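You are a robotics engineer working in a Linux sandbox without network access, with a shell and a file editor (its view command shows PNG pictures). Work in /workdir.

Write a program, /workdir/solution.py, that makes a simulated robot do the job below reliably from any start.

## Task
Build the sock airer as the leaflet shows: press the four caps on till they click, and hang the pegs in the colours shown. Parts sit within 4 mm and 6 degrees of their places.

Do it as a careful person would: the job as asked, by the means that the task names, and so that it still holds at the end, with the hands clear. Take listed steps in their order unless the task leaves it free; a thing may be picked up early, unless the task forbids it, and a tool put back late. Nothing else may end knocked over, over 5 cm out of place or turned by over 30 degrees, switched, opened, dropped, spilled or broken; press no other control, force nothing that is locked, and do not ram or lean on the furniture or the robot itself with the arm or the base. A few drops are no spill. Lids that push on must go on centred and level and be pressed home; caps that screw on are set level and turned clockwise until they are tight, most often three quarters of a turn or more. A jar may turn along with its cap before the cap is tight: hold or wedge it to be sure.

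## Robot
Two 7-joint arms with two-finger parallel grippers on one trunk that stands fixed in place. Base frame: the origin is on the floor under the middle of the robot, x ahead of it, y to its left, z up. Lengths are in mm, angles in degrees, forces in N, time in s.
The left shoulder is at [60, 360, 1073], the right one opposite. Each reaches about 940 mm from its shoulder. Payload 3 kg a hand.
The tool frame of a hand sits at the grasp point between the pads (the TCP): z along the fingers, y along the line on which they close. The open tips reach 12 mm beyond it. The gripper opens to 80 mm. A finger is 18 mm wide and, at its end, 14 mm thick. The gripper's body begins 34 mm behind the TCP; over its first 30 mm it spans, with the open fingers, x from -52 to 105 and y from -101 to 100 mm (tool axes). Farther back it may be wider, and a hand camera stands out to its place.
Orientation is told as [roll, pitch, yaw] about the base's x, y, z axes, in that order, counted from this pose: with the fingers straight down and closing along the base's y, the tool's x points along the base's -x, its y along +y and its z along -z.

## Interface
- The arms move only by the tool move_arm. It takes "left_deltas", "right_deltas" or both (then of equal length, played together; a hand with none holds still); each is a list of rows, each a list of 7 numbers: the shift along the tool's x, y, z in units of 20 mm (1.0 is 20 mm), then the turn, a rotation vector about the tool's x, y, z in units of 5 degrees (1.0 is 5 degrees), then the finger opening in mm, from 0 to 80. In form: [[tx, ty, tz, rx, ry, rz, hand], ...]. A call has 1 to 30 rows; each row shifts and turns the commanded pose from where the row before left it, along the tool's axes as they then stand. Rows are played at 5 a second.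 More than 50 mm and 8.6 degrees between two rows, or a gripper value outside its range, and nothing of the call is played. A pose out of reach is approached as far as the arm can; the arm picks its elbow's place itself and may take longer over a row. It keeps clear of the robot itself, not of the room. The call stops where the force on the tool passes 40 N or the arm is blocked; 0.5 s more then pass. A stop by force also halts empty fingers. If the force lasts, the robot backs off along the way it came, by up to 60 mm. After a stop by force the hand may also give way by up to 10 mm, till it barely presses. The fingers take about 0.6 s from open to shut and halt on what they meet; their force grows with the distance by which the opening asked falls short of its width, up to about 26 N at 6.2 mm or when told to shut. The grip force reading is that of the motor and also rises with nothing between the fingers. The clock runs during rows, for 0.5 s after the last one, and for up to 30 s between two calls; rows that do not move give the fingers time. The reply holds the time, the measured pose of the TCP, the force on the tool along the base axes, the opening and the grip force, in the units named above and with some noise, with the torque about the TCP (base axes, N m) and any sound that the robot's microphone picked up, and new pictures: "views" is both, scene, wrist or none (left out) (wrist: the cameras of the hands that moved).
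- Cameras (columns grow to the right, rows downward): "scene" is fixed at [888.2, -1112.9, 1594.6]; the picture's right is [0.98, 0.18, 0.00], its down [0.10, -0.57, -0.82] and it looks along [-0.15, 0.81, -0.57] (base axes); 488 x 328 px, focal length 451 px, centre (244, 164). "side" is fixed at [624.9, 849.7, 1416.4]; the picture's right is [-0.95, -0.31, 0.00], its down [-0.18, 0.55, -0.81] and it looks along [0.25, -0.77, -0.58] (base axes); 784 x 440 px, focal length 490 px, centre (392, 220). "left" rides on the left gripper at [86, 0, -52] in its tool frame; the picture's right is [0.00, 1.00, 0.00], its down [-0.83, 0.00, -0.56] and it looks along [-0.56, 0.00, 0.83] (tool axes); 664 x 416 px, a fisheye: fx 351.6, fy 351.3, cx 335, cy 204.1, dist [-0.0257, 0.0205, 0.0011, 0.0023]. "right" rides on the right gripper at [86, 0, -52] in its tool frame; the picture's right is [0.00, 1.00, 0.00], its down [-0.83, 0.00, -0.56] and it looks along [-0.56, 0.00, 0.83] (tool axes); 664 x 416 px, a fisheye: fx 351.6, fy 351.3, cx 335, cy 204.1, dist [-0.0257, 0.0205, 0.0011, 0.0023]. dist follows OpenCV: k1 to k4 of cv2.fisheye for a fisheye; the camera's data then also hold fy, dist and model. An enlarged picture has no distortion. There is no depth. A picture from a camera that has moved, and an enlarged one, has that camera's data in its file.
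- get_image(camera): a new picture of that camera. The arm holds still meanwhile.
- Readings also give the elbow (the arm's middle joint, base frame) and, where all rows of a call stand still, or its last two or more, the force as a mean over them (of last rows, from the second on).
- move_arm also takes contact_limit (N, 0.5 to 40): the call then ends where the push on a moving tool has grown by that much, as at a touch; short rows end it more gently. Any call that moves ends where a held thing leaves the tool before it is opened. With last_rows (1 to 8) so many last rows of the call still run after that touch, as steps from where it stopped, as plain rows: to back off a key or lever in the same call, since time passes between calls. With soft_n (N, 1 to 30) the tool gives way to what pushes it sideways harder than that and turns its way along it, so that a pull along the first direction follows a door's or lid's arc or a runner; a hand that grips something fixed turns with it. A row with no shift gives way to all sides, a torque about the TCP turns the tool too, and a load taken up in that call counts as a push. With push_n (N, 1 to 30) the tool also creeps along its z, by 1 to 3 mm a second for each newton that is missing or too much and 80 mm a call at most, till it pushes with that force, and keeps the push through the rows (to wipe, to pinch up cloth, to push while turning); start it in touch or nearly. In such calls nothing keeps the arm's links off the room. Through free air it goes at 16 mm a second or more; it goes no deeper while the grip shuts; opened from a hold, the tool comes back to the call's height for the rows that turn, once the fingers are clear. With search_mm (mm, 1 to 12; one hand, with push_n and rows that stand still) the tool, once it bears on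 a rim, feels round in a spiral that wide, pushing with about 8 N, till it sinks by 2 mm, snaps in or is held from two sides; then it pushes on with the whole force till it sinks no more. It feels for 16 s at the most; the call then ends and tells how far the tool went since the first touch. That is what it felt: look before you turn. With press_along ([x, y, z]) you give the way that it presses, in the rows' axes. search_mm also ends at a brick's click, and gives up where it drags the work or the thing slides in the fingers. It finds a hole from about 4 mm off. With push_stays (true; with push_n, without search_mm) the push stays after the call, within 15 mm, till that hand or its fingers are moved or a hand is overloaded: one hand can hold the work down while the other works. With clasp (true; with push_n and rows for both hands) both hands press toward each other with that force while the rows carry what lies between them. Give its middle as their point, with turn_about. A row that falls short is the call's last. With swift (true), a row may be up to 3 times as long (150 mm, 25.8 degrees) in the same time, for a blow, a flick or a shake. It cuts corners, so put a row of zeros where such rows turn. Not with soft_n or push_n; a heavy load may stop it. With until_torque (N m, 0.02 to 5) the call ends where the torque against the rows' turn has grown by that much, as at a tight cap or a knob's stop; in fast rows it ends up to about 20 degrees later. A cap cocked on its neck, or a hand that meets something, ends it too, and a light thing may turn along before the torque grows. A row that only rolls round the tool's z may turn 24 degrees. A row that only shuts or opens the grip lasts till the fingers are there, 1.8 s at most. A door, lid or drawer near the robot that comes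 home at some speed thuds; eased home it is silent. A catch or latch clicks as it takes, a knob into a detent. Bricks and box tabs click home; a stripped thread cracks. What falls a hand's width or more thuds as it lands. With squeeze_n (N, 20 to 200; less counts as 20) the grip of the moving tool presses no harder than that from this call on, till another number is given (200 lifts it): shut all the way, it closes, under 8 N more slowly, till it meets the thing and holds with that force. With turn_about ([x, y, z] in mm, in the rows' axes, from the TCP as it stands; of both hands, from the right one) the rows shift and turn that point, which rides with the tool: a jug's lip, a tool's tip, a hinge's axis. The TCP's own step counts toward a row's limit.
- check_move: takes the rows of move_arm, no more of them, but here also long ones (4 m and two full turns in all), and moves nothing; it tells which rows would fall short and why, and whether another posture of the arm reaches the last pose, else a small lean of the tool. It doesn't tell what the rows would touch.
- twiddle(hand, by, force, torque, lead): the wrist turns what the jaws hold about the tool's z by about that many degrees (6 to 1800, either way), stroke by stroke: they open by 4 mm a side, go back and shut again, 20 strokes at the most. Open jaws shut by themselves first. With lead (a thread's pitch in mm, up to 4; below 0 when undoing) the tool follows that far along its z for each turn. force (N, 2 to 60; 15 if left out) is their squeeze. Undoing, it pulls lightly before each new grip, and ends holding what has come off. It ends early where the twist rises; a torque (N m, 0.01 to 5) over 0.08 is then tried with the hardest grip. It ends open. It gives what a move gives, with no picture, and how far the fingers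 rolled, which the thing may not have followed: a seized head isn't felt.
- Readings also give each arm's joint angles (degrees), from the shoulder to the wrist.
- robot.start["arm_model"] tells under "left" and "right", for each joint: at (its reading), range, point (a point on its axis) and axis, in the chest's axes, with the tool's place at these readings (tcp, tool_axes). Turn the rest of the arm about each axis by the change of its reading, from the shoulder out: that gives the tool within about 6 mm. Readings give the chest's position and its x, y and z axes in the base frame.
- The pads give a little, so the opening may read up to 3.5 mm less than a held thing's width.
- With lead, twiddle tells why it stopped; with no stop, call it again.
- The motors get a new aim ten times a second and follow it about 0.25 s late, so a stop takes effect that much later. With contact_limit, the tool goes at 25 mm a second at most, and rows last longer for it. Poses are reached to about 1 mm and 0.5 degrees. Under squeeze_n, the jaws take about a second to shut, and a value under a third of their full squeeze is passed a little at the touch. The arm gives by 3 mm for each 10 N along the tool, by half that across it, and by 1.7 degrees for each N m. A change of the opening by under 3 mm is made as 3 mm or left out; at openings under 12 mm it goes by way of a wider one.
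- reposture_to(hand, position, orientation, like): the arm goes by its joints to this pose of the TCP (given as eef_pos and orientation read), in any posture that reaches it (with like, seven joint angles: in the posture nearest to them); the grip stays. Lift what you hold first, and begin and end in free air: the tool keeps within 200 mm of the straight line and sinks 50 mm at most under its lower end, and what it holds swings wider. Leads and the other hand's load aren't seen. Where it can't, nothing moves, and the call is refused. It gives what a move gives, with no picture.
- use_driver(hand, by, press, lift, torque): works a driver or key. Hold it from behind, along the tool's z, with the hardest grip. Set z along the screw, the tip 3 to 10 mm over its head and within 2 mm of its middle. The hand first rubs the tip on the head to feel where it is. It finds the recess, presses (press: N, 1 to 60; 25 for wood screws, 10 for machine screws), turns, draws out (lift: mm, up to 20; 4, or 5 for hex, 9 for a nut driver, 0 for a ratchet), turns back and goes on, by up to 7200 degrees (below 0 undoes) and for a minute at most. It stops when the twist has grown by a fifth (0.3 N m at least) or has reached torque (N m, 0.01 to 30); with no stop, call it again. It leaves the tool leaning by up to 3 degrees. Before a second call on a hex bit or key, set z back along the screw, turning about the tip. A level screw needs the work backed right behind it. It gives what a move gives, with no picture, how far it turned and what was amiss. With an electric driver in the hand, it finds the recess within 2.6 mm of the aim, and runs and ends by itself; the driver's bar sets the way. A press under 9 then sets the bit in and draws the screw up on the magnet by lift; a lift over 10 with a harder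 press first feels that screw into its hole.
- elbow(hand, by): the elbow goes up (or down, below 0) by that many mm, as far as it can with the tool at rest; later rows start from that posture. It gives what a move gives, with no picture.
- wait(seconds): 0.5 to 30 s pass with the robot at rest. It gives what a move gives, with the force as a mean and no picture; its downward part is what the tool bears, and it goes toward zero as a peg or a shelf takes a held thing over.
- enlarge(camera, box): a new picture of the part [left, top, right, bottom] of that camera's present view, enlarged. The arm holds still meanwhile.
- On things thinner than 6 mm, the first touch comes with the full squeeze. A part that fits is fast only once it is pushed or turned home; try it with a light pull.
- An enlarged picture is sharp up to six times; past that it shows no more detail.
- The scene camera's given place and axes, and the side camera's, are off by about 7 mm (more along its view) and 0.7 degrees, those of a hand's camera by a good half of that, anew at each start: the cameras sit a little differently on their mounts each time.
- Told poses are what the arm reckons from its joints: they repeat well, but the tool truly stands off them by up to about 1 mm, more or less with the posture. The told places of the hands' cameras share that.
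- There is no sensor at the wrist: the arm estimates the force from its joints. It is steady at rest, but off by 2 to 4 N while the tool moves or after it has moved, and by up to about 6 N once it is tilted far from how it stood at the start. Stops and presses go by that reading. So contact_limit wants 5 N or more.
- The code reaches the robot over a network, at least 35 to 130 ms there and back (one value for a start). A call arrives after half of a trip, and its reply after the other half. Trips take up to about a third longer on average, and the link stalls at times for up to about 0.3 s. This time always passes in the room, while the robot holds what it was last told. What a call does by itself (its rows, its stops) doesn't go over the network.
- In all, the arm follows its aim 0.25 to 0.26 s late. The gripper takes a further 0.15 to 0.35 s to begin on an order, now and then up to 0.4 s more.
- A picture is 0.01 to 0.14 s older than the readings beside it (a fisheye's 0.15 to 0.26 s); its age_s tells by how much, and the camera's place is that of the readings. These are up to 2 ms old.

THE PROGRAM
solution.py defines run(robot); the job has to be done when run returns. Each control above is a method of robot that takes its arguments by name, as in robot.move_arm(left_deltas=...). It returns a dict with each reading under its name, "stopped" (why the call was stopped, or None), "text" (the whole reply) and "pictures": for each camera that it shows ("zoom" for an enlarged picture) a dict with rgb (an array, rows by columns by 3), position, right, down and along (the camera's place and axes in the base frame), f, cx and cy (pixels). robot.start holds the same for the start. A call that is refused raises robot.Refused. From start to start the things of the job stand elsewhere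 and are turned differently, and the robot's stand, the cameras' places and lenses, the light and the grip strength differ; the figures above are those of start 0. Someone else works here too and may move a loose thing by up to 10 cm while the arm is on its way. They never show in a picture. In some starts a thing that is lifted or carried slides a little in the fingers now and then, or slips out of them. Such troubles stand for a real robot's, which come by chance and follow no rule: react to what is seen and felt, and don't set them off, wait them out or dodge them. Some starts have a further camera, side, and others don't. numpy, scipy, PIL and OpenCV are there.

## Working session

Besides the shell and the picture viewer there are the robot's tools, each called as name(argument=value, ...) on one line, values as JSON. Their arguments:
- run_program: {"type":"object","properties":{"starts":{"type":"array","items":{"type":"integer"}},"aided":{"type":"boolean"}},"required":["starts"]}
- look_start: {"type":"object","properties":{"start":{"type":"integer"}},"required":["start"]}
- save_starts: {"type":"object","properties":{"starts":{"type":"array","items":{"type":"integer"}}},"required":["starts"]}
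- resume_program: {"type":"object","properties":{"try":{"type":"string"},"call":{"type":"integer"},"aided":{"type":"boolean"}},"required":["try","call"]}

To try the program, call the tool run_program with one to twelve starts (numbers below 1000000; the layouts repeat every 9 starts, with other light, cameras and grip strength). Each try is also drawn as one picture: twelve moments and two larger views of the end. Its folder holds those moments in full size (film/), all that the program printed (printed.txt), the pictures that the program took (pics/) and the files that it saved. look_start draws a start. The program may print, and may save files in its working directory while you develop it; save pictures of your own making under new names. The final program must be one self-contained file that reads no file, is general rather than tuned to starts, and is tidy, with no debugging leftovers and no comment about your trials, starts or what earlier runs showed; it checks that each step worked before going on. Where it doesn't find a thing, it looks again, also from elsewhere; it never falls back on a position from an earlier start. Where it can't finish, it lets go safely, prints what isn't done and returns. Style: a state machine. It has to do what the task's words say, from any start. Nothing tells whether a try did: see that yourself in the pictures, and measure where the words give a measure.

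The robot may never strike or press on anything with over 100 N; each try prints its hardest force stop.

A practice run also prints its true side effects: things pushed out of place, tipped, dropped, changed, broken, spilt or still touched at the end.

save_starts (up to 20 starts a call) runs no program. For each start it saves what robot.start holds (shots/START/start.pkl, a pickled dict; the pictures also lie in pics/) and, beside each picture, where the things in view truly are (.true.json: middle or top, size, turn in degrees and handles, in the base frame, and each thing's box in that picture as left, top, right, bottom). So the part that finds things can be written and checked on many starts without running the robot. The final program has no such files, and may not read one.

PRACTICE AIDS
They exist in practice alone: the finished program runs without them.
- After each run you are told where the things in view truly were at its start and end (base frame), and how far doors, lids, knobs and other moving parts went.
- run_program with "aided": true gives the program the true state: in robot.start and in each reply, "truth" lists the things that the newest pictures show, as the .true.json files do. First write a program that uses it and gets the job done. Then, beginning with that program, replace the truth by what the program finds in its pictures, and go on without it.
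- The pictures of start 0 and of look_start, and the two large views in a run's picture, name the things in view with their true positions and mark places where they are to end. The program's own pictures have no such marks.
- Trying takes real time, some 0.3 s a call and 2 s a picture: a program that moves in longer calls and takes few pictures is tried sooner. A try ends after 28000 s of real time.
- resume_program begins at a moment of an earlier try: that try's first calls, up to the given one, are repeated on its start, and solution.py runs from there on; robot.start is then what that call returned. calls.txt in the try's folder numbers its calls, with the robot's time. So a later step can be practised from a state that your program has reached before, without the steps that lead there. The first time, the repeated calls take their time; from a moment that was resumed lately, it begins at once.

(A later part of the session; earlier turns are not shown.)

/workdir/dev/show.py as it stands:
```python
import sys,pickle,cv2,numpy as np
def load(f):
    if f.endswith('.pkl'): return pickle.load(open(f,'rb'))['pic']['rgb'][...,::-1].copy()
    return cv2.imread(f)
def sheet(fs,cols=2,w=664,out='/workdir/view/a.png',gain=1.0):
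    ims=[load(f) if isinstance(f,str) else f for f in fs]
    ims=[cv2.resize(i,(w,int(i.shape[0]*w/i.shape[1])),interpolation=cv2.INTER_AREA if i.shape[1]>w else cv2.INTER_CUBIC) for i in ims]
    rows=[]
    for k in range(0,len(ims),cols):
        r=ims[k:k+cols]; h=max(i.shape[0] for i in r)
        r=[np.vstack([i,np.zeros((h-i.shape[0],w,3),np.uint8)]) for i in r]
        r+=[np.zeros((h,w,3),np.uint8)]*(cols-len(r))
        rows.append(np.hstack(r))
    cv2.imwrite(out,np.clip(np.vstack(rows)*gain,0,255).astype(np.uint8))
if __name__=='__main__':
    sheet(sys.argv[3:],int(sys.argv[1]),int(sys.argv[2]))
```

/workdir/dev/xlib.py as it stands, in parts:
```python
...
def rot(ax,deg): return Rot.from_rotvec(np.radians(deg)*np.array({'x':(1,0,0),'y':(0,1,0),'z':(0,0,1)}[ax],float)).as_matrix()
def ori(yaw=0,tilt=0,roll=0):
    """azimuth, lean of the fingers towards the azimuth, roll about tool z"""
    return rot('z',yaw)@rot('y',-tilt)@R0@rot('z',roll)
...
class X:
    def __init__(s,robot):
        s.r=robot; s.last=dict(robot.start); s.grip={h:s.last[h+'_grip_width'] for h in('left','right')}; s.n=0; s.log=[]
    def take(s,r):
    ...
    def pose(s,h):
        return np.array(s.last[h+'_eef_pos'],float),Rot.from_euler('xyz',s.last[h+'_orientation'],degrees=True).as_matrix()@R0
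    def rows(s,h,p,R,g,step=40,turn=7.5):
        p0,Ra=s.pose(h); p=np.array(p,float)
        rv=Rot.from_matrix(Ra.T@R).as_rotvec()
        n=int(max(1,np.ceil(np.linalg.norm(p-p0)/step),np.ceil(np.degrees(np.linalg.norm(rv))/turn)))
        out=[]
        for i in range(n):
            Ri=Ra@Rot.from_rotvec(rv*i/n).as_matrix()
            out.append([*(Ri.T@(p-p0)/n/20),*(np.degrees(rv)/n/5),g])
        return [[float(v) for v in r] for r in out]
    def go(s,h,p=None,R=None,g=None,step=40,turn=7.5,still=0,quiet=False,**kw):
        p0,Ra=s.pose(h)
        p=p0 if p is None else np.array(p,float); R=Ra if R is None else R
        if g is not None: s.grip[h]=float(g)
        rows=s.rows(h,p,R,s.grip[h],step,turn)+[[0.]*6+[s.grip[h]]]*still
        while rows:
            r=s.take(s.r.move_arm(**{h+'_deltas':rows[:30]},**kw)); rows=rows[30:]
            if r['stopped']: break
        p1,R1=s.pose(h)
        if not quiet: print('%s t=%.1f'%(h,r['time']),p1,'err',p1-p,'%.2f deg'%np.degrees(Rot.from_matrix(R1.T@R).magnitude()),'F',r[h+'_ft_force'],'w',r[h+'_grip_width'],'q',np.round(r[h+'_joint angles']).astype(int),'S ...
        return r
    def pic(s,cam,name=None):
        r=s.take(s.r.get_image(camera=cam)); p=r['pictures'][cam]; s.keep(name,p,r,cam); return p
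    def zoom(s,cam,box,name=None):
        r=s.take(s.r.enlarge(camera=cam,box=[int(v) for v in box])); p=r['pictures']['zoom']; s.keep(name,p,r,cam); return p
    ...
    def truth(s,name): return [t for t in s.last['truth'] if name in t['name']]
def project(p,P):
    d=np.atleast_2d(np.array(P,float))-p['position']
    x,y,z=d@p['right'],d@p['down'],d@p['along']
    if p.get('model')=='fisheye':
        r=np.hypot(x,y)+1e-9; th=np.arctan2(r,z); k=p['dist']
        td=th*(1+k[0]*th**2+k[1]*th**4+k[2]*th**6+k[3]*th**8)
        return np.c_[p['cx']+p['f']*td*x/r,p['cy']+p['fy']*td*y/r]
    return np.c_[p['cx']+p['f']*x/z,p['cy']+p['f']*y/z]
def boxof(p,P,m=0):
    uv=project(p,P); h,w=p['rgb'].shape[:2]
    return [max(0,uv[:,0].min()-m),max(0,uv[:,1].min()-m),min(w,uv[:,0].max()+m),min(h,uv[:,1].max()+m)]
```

View /workdir/view/a.png

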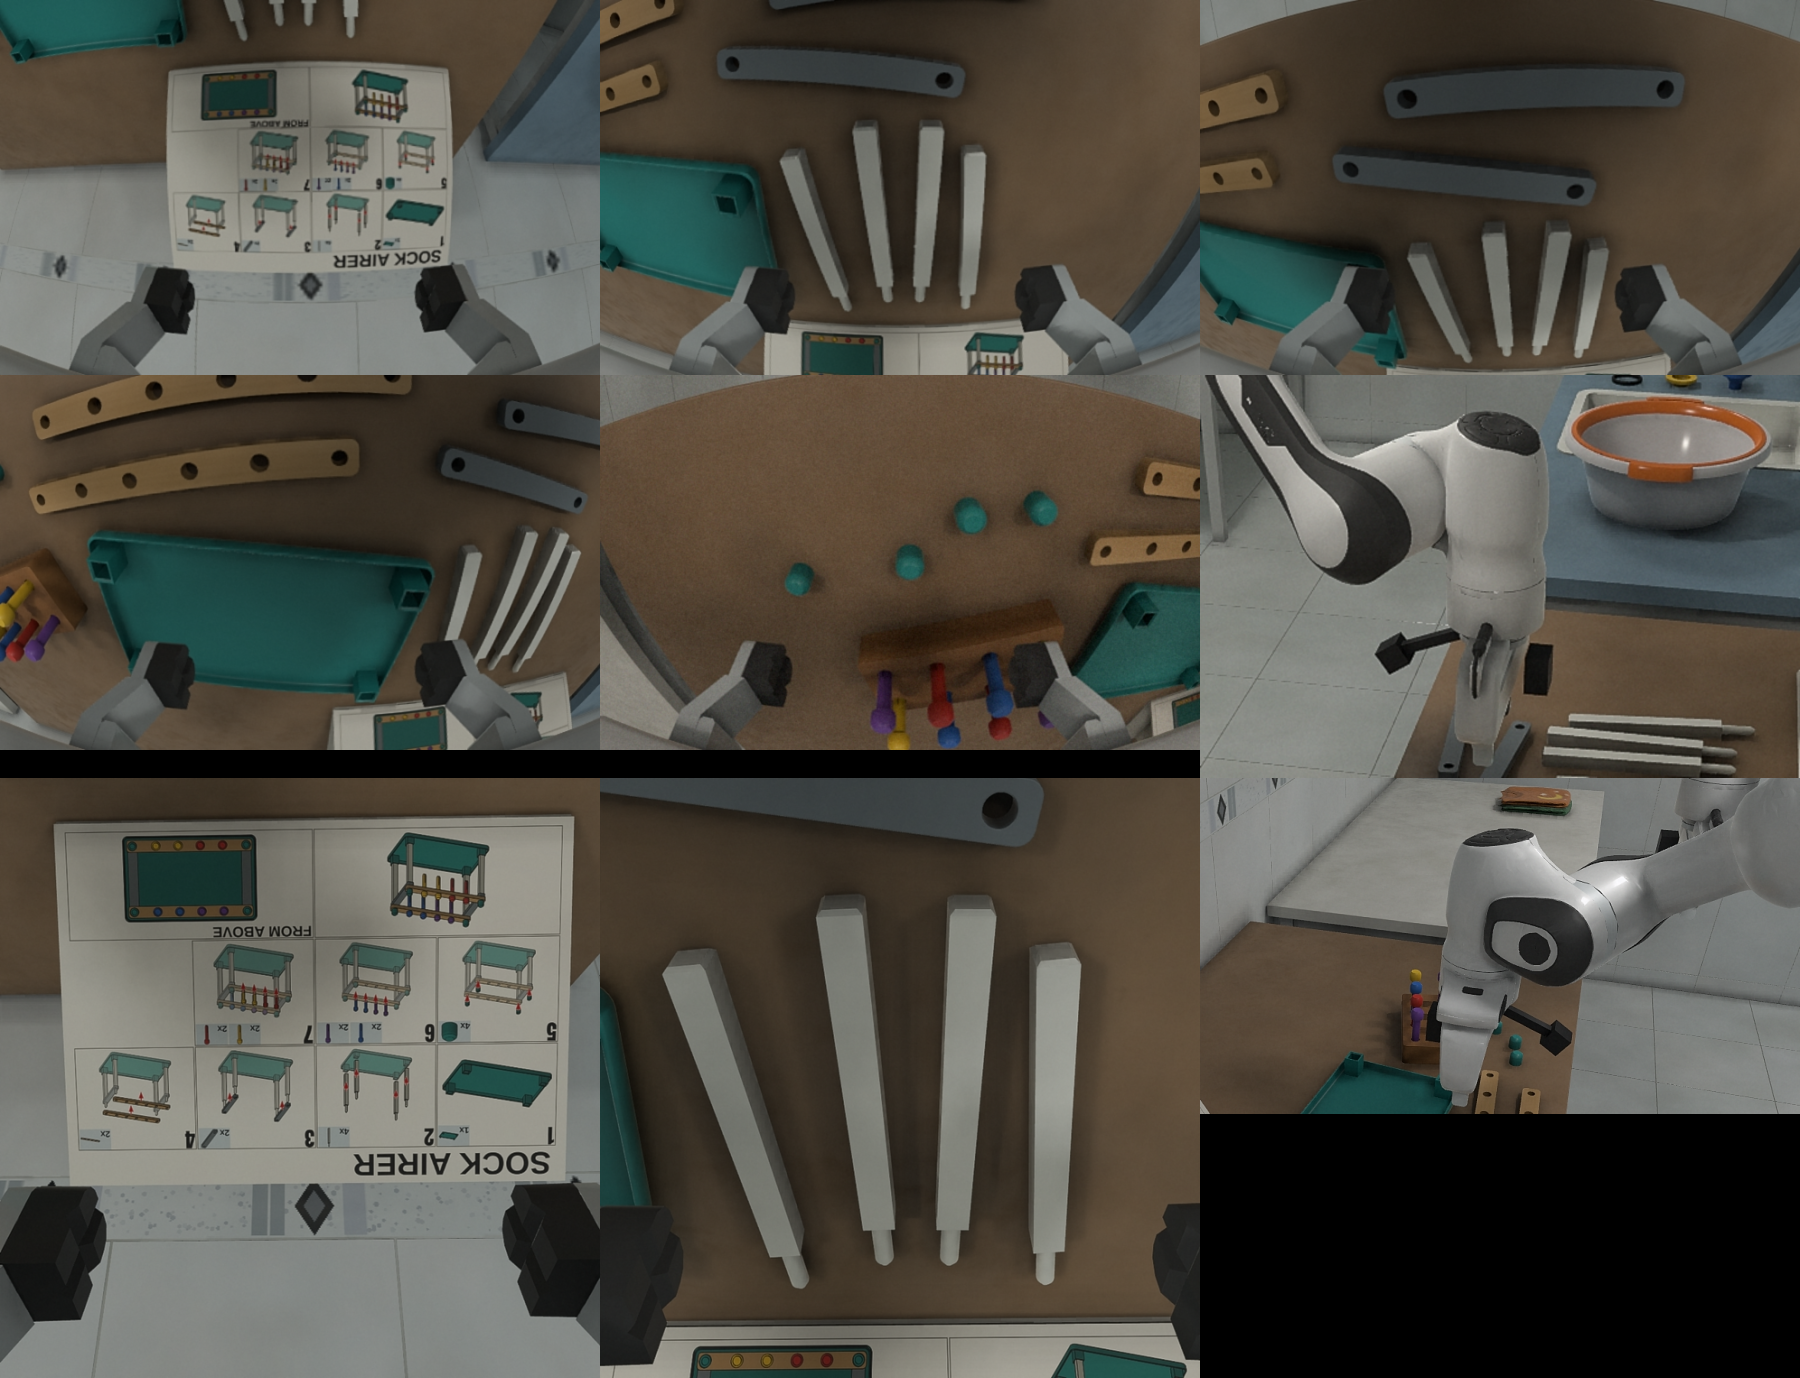

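```bash
cd /workdir; python3 - <<'E'
import sys; sys.path.insert(0,'dev')
from xlib import *
from show import sheet
# leaflet plane from the two views
d=pickle.load(open('runs/003_start0/leaf1.pkl','rb'))['pic']
def ray(p,u,v):
    r=p['along']+p['right']*(u-p['cx'])/p['f']+p['down']*(v-p['cy'])/p['f']; return r/np.linalg.norm(r)
k=664/600
for u,v in [(55,824-778),(574,817-778)]:
    r=ray(d,u*k,v*k); print(d['position']+r*(742-d['position'][2])/r[2])
ims=[]
for s in range(18):
    D=pickle.load(open(f'shots/{s}/start.pkl','rb'))
    best=None
    for cam,p in D['pictures'].items():
        n=np.array([-.85,0,.52]); c=np.array([1060,210,790.]); v=p['position']-c; dist=np.linalg.norm(v)
        sc=p['f']**2*(v@n)/dist**3
        if cam in('side','scene') and (best is None or sc>best[0]): best=(sc,p)
    p=best[1]
    a,b=np.meshgrid(np.arange(-130,130,.8),np.arange(-90,90,.8))
    P=c+a[...,None]*np.array([0,-1,0])-b[...,None]*np.array([.52,0,.85])
    uv=project(p,P.reshape(-1,3)).reshape(*a.shape,2).astype(np.float32)
    ims.append(cv2.remap(p['rgb'][...,::-1].copy(),uv[...,0],uv[...,1],cv2.INTER_CUBIC))
sheet(ims,6,325,gain=1.4)
E
cat > dev/e2.py <<'E'
def run(robot):
    x=X(robot)
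    b=x.truth('base')[0]; c=np.array(b['centre']); Rb=rot('z',b['yaw'])
    # grip the near rim in the middle and lift / shift the base
    g=c+Rb@np.array([0,-93,0]); g[2]=760
    x.go('left',[600,300,1000],ori(0,0))
    R=ori(b['yaw']+180,0)
    print(b,g)
    x.go('right',g+[0,0,120],R,g=30)
    x.pic('right','rim0')
    x.go('right',g+[0,0,10],R,step=20)
    x.pic('right','rim1')
    x.go('right',g+[0,0,-25],R,step=4,contact_limit=6)
    print(x.last['text'])
    p,_=x.pose('right')
    x.go('right',p+[0,0,2],R,still=2)
    x.go('right',g=0,still=3)
    print(x.last['text'])
    p,_=x.pose('right')
    x.go('right',p+[20,-20,0],R,step=5,still=2)
    x.go('right',p+[30,-20,0],R,step=5,still=2)
    x.pic('scene'); print(x.truth('base'))
    x.go('right',p+[-20,-20,0],R,step=5,still=2)
    x.go('right',p+[55,30,0],R,step=5,still=2)
    x.pic('scene'); print(x.truth('base'))
    x.go('right',g=30,still=3)
    x.go('right',g+[0,0,120],R,g=30)
E
cat dev/xlib.py dev/e2.py > solution.py
```

```text
[1007.06  101.4   742.  ]
[1002.46  520.89  742.  ]
```

View /workdir/view/a.png

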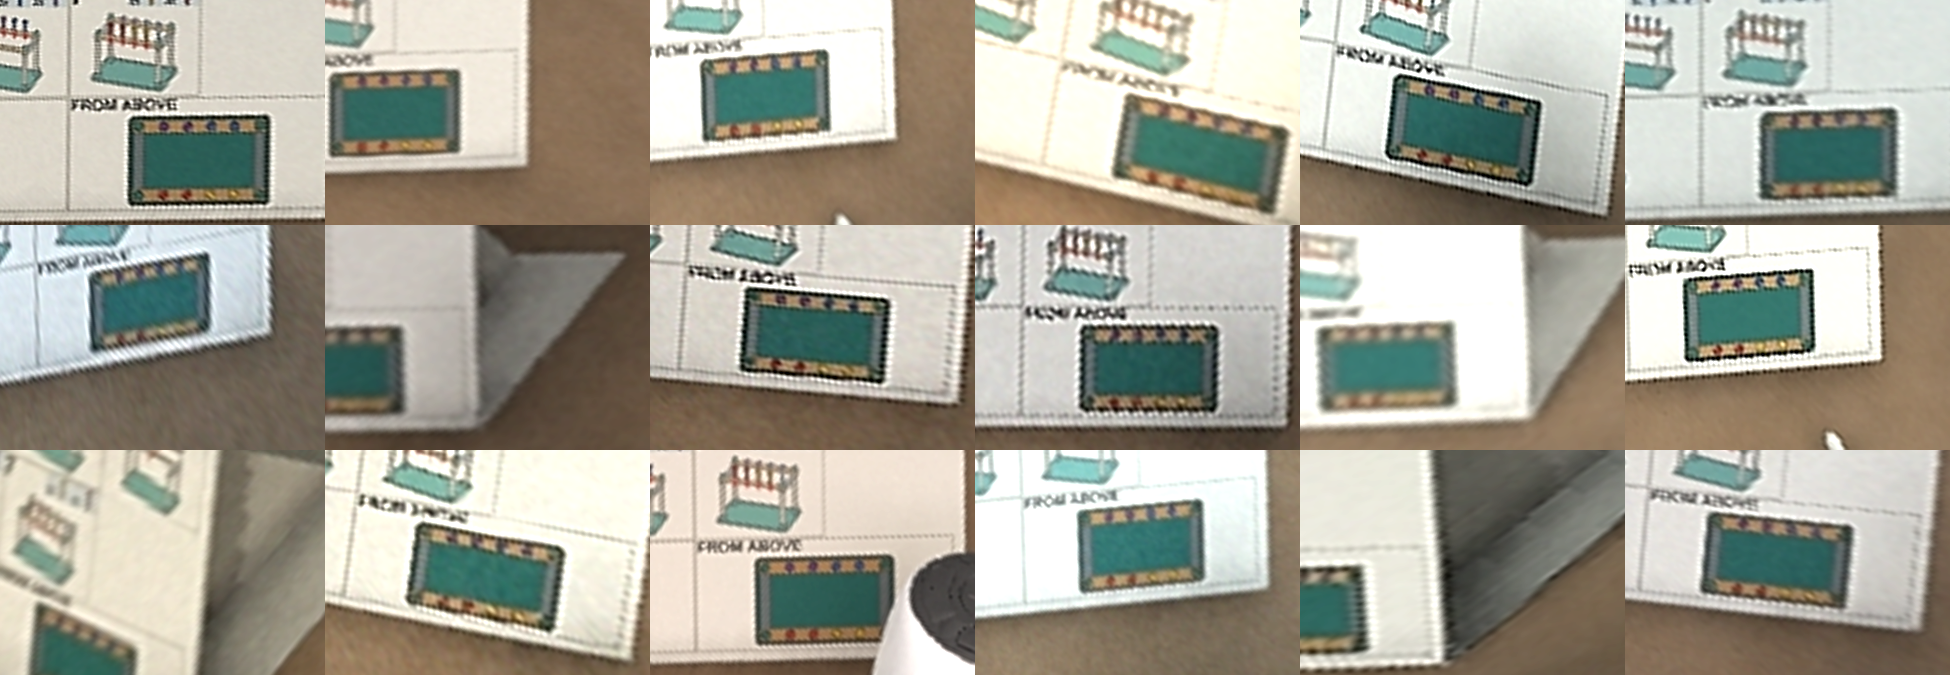

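run_program(starts=[0], aided=true)

```text
start 0: the program ran to its end; ended at 22 s after 16 calls; force stops 0; side effects: none; picture: runs/004_start0/film.png
truly, at the start (base frame, mm): teal airer base middle [836.0, 13.0, 758.0], turned -97.0 degrees; white airer leg middle [852.0, 216.0, 748.0], turned -84.0 degrees; white airer leg middle [830.0, 269.0, 748.0], turned -87.0 degrees; white airer leg middle [830.0, 310.0, 748.0], turned -90.0 degrees; white airer leg middle [849.0, 353.0, 748.0], turned -84.0 degrees; grey end rail middle [624.0, 291.0, 746.0], turned 3.0 degrees; wooden peg bar middle [619.0, -12.0, 746.0], turned -88.0 degrees; grey end rail middle [682.0, 244.0, 746.0], turned -7.0 degrees; wooden peg bar middle [681.0, -43.0, 746.0], turned -86.0 degrees; red dolly peg middle [826.0, -249.0, 786.0], turned -76.0 degrees; red dolly peg middle [790.0, -304.0, 786.0], turned -76.0 degrees; yellow dolly peg middle [769.0, -216.0, 786.0], turned -76.0 degrees; yellow dolly peg middle [848.0, -336.0, 786.0], turned -76.0 degrees; purple dolly peg middle [801.0, -347.0, 786.0], turned -76.0 degrees; purple dolly peg middle [815.0, -205.0, 786.0], turned -76.0 degrees; blue dolly peg middle [837.0, -292.0, 786.0], turned -76.0 degrees
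truly, at the end (base frame, mm): teal airer base middle [858.0, 4.0, 758.0], turned -98.0 degrees; white airer leg middle [852.0, 216.0, 748.0], turned -84.0 degrees; white airer leg middle [830.0, 269.0, 748.0], turned -87.0 degrees; white airer leg middle [830.0, 310.0, 748.0], turned -90.0 degrees; white airer leg middle [849.0, 353.0, 748.0], turned -84.0 degrees; grey end rail middle [624.0, 291.0, 746.0], turned 3.0 degrees; wooden peg bar middle [619.0, -12.0, 746.0], turned -88.0 degrees; grey end rail middle [682.0, 244.0, 746.0], turned -7.0 degrees; wooden peg bar middle [681.0, -43.0, 746.0], turned -86.0 degrees; red dolly peg middle [826.0, -249.0, 786.0], turned -76.0 degrees; red dolly peg middle [790.0, -304.0, 786.0], turned -76.0 degrees; yellow dolly peg middle [769.0, -216.0, 786.0], turned -76.0 degrees; yellow dolly peg middle [848.0, -336.0, 786.0], turned -76.0 degrees; purple dolly peg middle [801.0, -347.0, 786.0], turned -76.0 degrees; purple dolly peg middle [815.0, -205.0, 786.0], turned -76.0 degrees; blue dolly peg middle [837.0, -292.0, 786.0], turned -76.0 degrees
2.4, 14.1, 49.6, -15.3, 59.3, -48.2]
right_elbow: [353.9, -218.9, 1092.0]
right joints allow a turn about the tool's z of: [180.0, -170.0]
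chest position: [0.0, 0.2, 1073.0]
chest axes: [[1.0, 0.0, 0.0], [0.0, 1.0, 0.0], [0.0, 0.0, 1.0]]
stopped in row 5 (right hand): the force on the tool changed by as much as was asked; the commanded pose now lies on the row's line, as far along as the tool got
right t=9.6 [744.2  24.4 760.3] err [-0.2  0.   0. ] 0.22 deg F [0.2, -1.3, -0.8] w 29.8 q [ 22  72  14  49 -16  60 -48] 
right t=11.4 [744.   24.6 760.3] err [-0.2  0.2  0. ] 0.20 deg F [-0.4, -0.8, -0.7] w 2.9 q [ 22  72  14  49 -16  60 -49] 
time: 11.4
left_eef_pos: [599.8, 300.5, 1000.3]
left_orientation: [0.0, 0.0, 0.0]
left_ft_force: [2.0, 0.2, -0.2]
left_mean force: [1.96, 0.14, -0.15]
left_torque: [0.0, 0.21, -0.12]
left_grip_width: 80.0
left_gripper_force: 0.1
left_joint angles: [8.4, 3.9, -2.1, 124.7, 0.2, 51.4, 6.2]
left_elbow: [163.1, 348.1, 1382.9]
right_eef_pos: [744.0, 24.6, 760.3]
right_orientation: [0.0, 0.2, 83.3]
right_ft_force: [-0.4, -0.8, -0.7]
right_mean force: [-0.11, -1.06, -0.67]
right_torque: [0.28, 0.08, 0.38]
right_grip_width: 2.9
right_gripper_force: 25.5
right_joint angles: [22.4, 72.3, 13.9, 49.4, -15.6, 59.8, -48.6]
right_elbow: [353.1, -217.9, 1093.0]
right joints allow a turn about the tool's z of: [180.0, -170.0]
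chest position: [0.0, 0.2, 1073.0]
chest axes: [[1.0, 0.0, 0.0], [0.0, 1.0, 0.0], [0.0, 0.0, 1.0]]
right t=13.6 [763.8   4.2 760.3] err [-0.2 -0.4  0. ] 0.36 deg F [-2.6, 0.7, -1.6] w 2.9 q [ 22  76  14  42 -15  63 -52] 
right t=15.3 [772.3   2.6 760.3] err [-1.7 -2.   0. ] 0.41 deg F [-2.4, -2.5, -0.7] w 2.9 q [ 24  84  13  26 -14  70 -53] 
[{'name': 'teal airer base', 'centre': [865.0, -11.0, 758.0], 'size': [300.0, 190.0, 36.0], 'yaw': -98.0, 'tilt': 0, 'foot_top_z': [740.0, 776.0]}]
right t=16.8 [758.3   6.  760.1] err [34.3  1.4 -0.2] 0.46 deg F [2.0, -2.4, -0.1] w 2.9 q [ 27  96  17   6 -17  79 -54] 
right t=18.4 [764.3  17.5 760.3] err [-34.7 -37.1   0. ] 0.22 deg F [-1.9, -2.0, -1.1] w 2.9 q [ 24  86  16  25 -17  71 -52] 
[{'name': 'teal airer base', 'centre': [857.0, 4.0, 758.0], 'size': [300.0, 190.0, 36.0], 'yaw': -97.0, 'tilt': 0, 'foot_top_z': [740.0, 776.0]}]
right t=20.2 [764.8  17.3 760.6] err [ 0.5 -0.2  0.3] 0.14 deg F [-0.1, -1.7, -1.4] w 29.8 q [ 24  86  16  24 -17  71 -52] 
right t=21.9 [743.6  23.4 879.8] err [-0.09 -0.93 -0.2 ] 0.36 deg F [-0.6, -0.2, -1.0] w 29.8 q [ 18  60  20  56 -18  67 -47]
```

```bash
cd /workdir; head -c 1800 runs/004_start0/printed.txt; cd runs/004_start0; python3 ../../dev/show.py 2 700 rim0.pkl rim1.pkl film/05* film/07*
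```

```text
left t=1.6 [ 600.   300.7 1000.3] err [0.  0.7 0.3] 0.17 deg F [2.8, -0.2, -1.3] w 80.0 q [  8   4  -2 125   0  52   6] 
{'name': 'teal airer base', 'centre': [836.0, 13.0, 758.0], 'size': [300.0, 190.0, 36.0], 'yaw': -97.0, 'tilt': 0, 'foot_top_z': [740.0, 776.0]} [743.69  24.33 760.  ]
right t=4.6 [743.7  24.6 880. ] err [0.01 0.27 0.  ] 0.36 deg F [-2.1, -0.3, 0.4] w 29.8 q [ 21  60  16  55 -15  67 -48] 
right t=6.6 [744.   24.7 770.4] err [0.31 0.37 0.4 ] 0.51 deg F [-0.8, 0.9, -1.4] w 29.8 q [ 22  71  14  51 -15  60 -48] 
right t=8.3 [744.4  24.4 758.3] err [ 0.71  0.07 23.3 ] 0.51 deg F [0.2, -0.7, 1.1] w 29.8 q [ 22  72  14  50 -15  59 -48] STOP stopped in row 5 (right hand): the force on the tool changed by as much as was asked; the commanded pose now lies on the row's line, as far along as the tool got
time: 8.3
left_eef_pos: [599.8, 300.5, 1000.2]
left_orientation: [0.0, 0.0, 0.0]
left_ft_force: [1.9, 0.1, -0.2]
left_torque: [0.0, 0.21, -0.13]
left_grip_width: 80.0
left_gripper_force: 0.0
left_joint angles: [8.4, 3.9, -2.1, 124.7, 0.2, 51.4, 6.2]
left_elbow: [163.1, 348.1, 1382.9]
right_eef_pos: [744.4, 24.4, 758.3]
right_orientation: [0.1, -0.3, 82.6]
right_ft_force: [0.2, -0.7, 1.1]
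right_torque: [0.21, 0.03, 0.36]
right_grip_width: 29.8
right_gripper_force: 0.0
right_joint angles: [22.2, 72.4, 14.1, 49.6, -15.3, 59.3, -48.2]
right_elbow: [353.9, -218.9, 1092.0]
right joints allow a turn about the tool's z of: [180.0, -170.0]
chest position: [0.0, 0.2, 1073.0]
chest axes: [[1.0, 0.0, 0.0], [0.0, 1.0, 0.0], [0.0, 0.0, 1.0]]
stopped in row 5 (right hand): the force on the tool changed by as much as was asked; the commanded pose now lies on the row's line, as far along as the tool got
right t=9.6 [744.2  24.4 760.3] err [-0.2  0.   0. ] 0.22 deg F [0.2, -1.3, -
```

View /workdir/view/a.png

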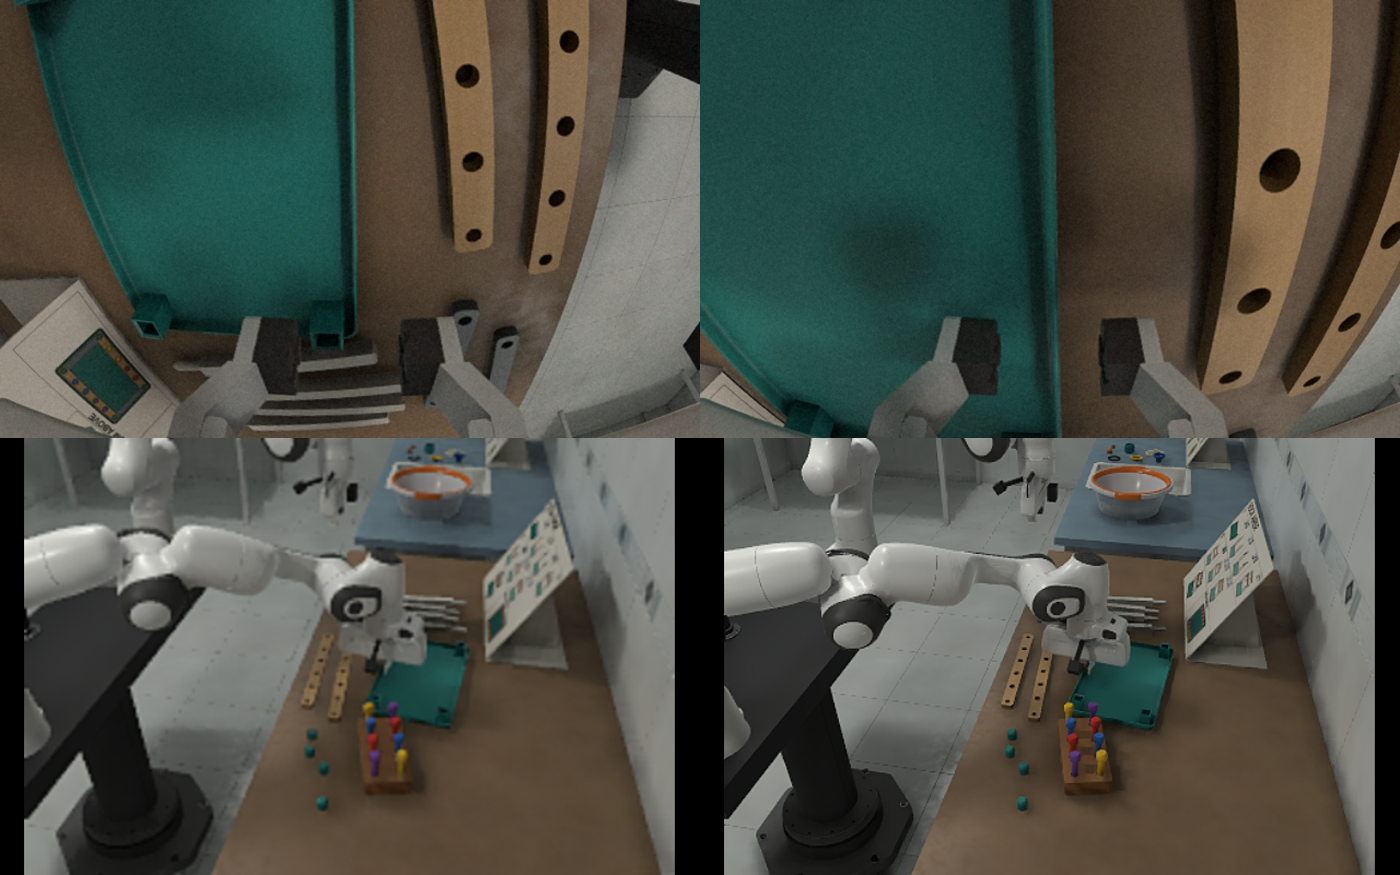

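```bash
cd /workdir; python3 - <<'E'
import re
s=open('dev/xlib.py').read()
s=s.replace("s.n=0; s.log=[]","s.n=0; s.log=[]; s.cmd={h:s.pose(h) for h in('left','right')}")
s=s.replace("""    def rows(s,h,p,R,g,step=40,turn=7.5):
        p0,Ra=s.pose(h);""","""    def rows(s,h,p,R,g,step=40,turn=7.5):
        p0,Ra=s.cmd[h];""")
s=s.replace("""        p0,Ra=s.pose(h)
        p=p0 if""","""        p0,Ra=s.cmd[h]
        p=p0 if""")
s=s.replace("""        p1,R1=s.pose(h)
""","""        p1,R1=s.pose(h)
        s.cmd[h]=(p1,R1) if r['stopped'] or 'push_n' in kw or 'soft_n' in kw else (p,R)
""")
open('dev/xlib.py','w').write(s)
E
cat > dev/e3.py <<'E'
def cube(c,r): return [np.array(c)+[a*r,b*r,d*r] for a in(-1,1) for b in(-1,1) for d in(-1,1)]
def run(robot):
    x=X(robot)
    P0={h:robot.start['pictures'][h] for h in('left','right')}
    def cam(h):
        p,R=x.pose(h); q=dict(P0[h]); q['position']=p+R@[86,0,-52]; q['right']=R@[0,1,0]; q['down']=R@[-.827,0,-.562]; q['along']=R@[-.562,0,.827]; return q
    def look(h,c,R,d,r,name,ang=25):
        # point c at distance d from the camera, ang degrees off the tool z
        v=np.array([86,0,-52])+d*np.array([-np.sin(np.radians(ang)),0,np.cos(np.radians(ang))])
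        x.go(h,np.array(c)-R@v,R,still=1)
        x.zoom(h,boxof(cam(h),cube(c,r) if np.isscalar(r) else r),name)
    x.go('left',[560,400,1000],ori(0,0))
    bar=[t for t in x.robot_truth if 'bar' in t['name']] if 0 else [t for t in robot.start['truth'] if 'bar' in t['name']]
    h='right'
    # fingers
    x.go(h,[470,-273,1026],ori(0,0))
    for g in (80,40,0):
        x.go(h,g=g,still=4); p,R=x.pose(h)
        x.zoom(h,boxof(cam(h),[p+R@[a,b*(g/2+22),c] for a in(-12,12) for b in(-1,1) for c in(-15,15)]),'fing%d'%g)
    x.go(h,g=80)
    c=np.array([655,-100,752.])
    pts=[c+[a,b,0] for a in(-60,50) for b in(-90,90)]
    k=0
    for yaw,tilt,roll,d,ang in [(0,0,0,200,25),(0,0,0,300,15),(0,0,0,220,45),(0,0,-60,200,25),(0,0,-120,200,25),(0,0,-175,200,25),(0,30,-175,200,25),(0,0,-90,260,25),(0,0,0,160,25),(0,0,60,200,25),(0,0,100,200,25),(0,0,0,260,25),(0,25,0,220,25)]:
        look(h,c,ori(yaw,tilt,roll),d,pts,'cal%d'%k,ang); k+=1
    s=np.array([836,13,776.])+rot('z',-97)@[128,-75,0]
    look(h,s,ori(0,0),130,22,'sock0',12)
    look(h,s,ori(0,15),170,30,'sock1',35)
    look(h,[790,-304,800],ori(0,25),190,45,'peg0',45)
    look(h,[769,-216,800],ori(0,25),190,45,'peg1',35)
    x.go(h,[600,-300,900],ori(0,0))
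    look(h,[660,-300,750],ori(0,20),200,45,'cap0',40)
    x.go(h,[500,-400,1000],ori(0,0))
    h='left'
    look(h,[935,353,748],ori(0,15),160,30,'pin0',25)
    look(h,[745,342,748],ori(0,0),130,22,'foot0',20)
    look(h,[620,366,752],ori(0,0),130,22,'rail0',15)
    look(h,[614,116,752],ori(0,0),130,22,'bar0',15)
E
cat dev/xlib.py dev/e3.py > solution.py
```

```text
(no output)
```

run_program(starts=[0], aided=true)

```text
start 0: the program ran to its end; ended at 65 s after 55 calls; force stops 0; side effects: none; picture: runs/005_start0/film.png
truly, at the start (base frame, mm): teal airer base middle [836.0, 13.0, 758.0], turned -97.0 degrees; white airer leg middle [852.0, 216.0, 748.0], turned -84.0 degrees; white airer leg middle [830.0, 269.0, 748.0], turned -87.0 degrees; white airer leg middle [830.0, 310.0, 748.0], turned -90.0 degrees; white airer leg middle [849.0, 353.0, 748.0], turned -84.0 degrees; grey end rail middle [624.0, 291.0, 746.0], turned 3.0 degrees; wooden peg bar middle [619.0, -12.0, 746.0], turned -88.0 degrees; grey end rail middle [682.0, 244.0, 746.0], turned -7.0 degrees; wooden peg bar middle [681.0, -43.0, 746.0], turned -86.0 degrees; red dolly peg middle [826.0, -249.0, 786.0], turned -76.0 degrees; red dolly peg middle [790.0, -304.0, 786.0], turned -76.0 degrees; yellow dolly peg middle [769.0, -216.0, 786.0], turned -76.0 degrees; yellow dolly peg middle [848.0, -336.0, 786.0], turned -76.0 degrees; purple dolly peg middle [801.0, -347.0, 786.0], turned -76.0 degrees; purple dolly peg middle [815.0, -205.0, 786.0], turned -76.0 degrees; blue dolly peg middle [837.0, -292.0, 786.0], turned -76.0 degrees
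truly, at the end (base frame, mm): teal airer base middle [836.0, 13.0, 758.0], turned -97.0 degrees; white airer leg middle [852.0, 216.0, 748.0], turned -84.0 degrees; white airer leg middle [830.0, 269.0, 748.0], turned -87.0 degrees; white airer leg middle [830.0, 310.0, 748.0], turned -90.0 degrees; white airer leg middle [849.0, 353.0, 748.0], turned -84.0 degrees; grey end rail middle [624.0, 291.0, 746.0], turned 3.0 degrees; wooden peg bar middle [619.0, -12.0, 746.0], turned -88.0 degrees; grey end rail middle [682.0, 244.0, 746.0], turned -7.0 degrees; wooden peg bar middle [681.0, -43.0, 746.0], turned -86.0 degrees; red dolly peg middle [826.0, -249.0, 786.0], turned -76.0 degrees; red dolly peg middle [790.0, -304.0, 786.0], turned -76.0 degrees; yellow dolly peg middle [769.0, -216.0, 786.0], turned -76.0 degrees; yellow dolly peg middle [848.0, -336.0, 786.0], turned -76.0 degrees; purple dolly peg middle [801.0, -347.0, 786.0], turned -76.0 degrees; purple dolly peg middle [815.0, -205.0, 786.0], turned -76.0 degrees; blue dolly peg middle [837.0, -292.0, 786.0], turned -76.0 degrees
 -0.18 -0.76] 0.14 deg F [-0.6, -0.7, -0.8] w 80.0 q [ -4  35  31 104 -23  48 -82] 
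right t=24.8 [ 652.9 -100.2  880.8] err [-0.63 -0.33 -0.46] 0.32 deg F [-0.6, -1.3, 0.4] w 80.0 q [ -12   38   40  104  -32   50 -132] 
right t=26.6 [ 588.7 -100.5  862.8] err [-0.4  -0.63 -0.41] 0.28 deg F [-0.9, 0.0, -0.4] w 80.0 q [  4  24  19 126 -83  17 -78] 
right t=29.9 [ 654.1 -124.7  934.6] err [-0.9  -0.82 -1.04] 0.14 deg F [-1.8, 0.7, -1.7] w 80.0 q [ -4  27  28 106 -16  51 -58] 
right t=33.2 [ 673.  -100.7  843.6] err [-0.38 -0.7  -1.41] 0.30 deg F [-1.0, -0.9, 0.3] w 80.0 q [ 15  37   9 100  -8  43  28] 
right t=35.7 [ 655.3 -101.6  880.2] err [-0.44 -0.32 -1.06] 0.22 deg F [0.4, 0.1, -1.8] w 80.0 q [ 25  31  -2 104   2  45  82] 
right t=37.8 [ 653.9 -101.5  880.1] err [-0.84 -0.05 -1.16] 0.22 deg F [-0.5, -0.1, -0.4] w 80.0 q [ 32  31  -9 105   7  45 120] 
right t=41.5 [ 630.3 -100.6  934.5] err [-0.82 -0.6  -1.14] 0.32 deg F [-0.1, 0.0, -1.2] w 80.0 q [ 18  22   7 109  -4  49  27] 
right t=43.2 [585.  -99.9 881.2] err [-1.39  0.1  -1.43] 0.21 deg F [0.8, -0.8, 0.4] w 80.0 q [ 38  19 -14 132 -41   9  65] 
right t=45.4 [ 803.6 -105.5  849.7] err [-1.33 -0.59 -1.46] 0.32 deg F [-1.4, -0.4, -0.2] w 80.0 q [14 62  9 54 -8 65 22] 
right t=47.1 [ 710.7 -105.7  856.3] err [-1.56 -0.79 -1.  ] 0.14 deg F [0.0, 0.3, -0.3] w 80.0 q [ 18  37   4 103 -16  27  34] 
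right t=49.2 [ 710.3 -304.3  853.5] err [-1.08 -0.3  -0.7 ] 0.22 deg F [-0.2, -0.4, 0.5] w 80.0 q [  2  31   0 121 -20   4  22] 
right t=50.7 [ 703.5 -216.3  883.1] err [-0.87 -0.3  -1.12] 0.14 deg F [0.4, -0.2, -0.5] w 80.0 q [ 16  28  -5 120 -20   9  31] 
right t=52.2 [ 598.9 -299.8  898.9] err [-1.1  0.2 -1.1] 0.30 deg F [-0.7, -0.4, 0.1] w 80.0 q [ -2  14   8 129  -3  37   8] 
right t=53.7 [ 584.5 -301.1  829.6] err [-0.89 -1.1  -0.95] 0.22 deg F [0.4, 0.9, 0.3] w 80.0 q [ 11  21  -7 142 -19  -3  24] 
right t=55.6 [ 498.7 -400.   999.6] err [-1.3  0.  -0.4] 0.37 deg F [-1.2, 0.7, -1.9] w 80.0 q [-13 -13   7 145   2  48  -7] 
left t=59.5 [914.6 354.1 848.6] err [-14.08   1.1    6.  ] 0.65 deg F [1.7, 2.6, 0.4] w 80.0 q [ 2 79 -4 28  5 60 -1] 
left t=61.4 [771.4 343.  825.3] err [-15.14   1.     7.14] 0.73 deg F [1.5, 1.1, -0.4] w 80.0 q [ 6 47 -6 86  6 49 -2] 
left t=62.9 [657.4 367.3 834.6] err [-14.95   1.3    9.03] 0.62 deg F [3.6, 0.5, -0.5] w 80.0 q [  6  29  -7 116   6  36  -5] 
left t=65.4 [651.  117.3 834.2] err [-15.35   1.3    8.63] 0.81 deg F [0.3, 0.6, -1.6] w 80.0 q [ 25  34  -3 106   3  40  20]
```

```bash
cd /workdir/runs/005_start0; python3 ../../dev/show.py 4 480 fing80.pkl fing40.pkl fing0.pkl cal0.pkl sock0.pkl sock1.pkl peg0.pkl cap0.pkl pin0.pkl foot0.pkl rail0.pkl bar0.pkl
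```

```text
(no output)
```

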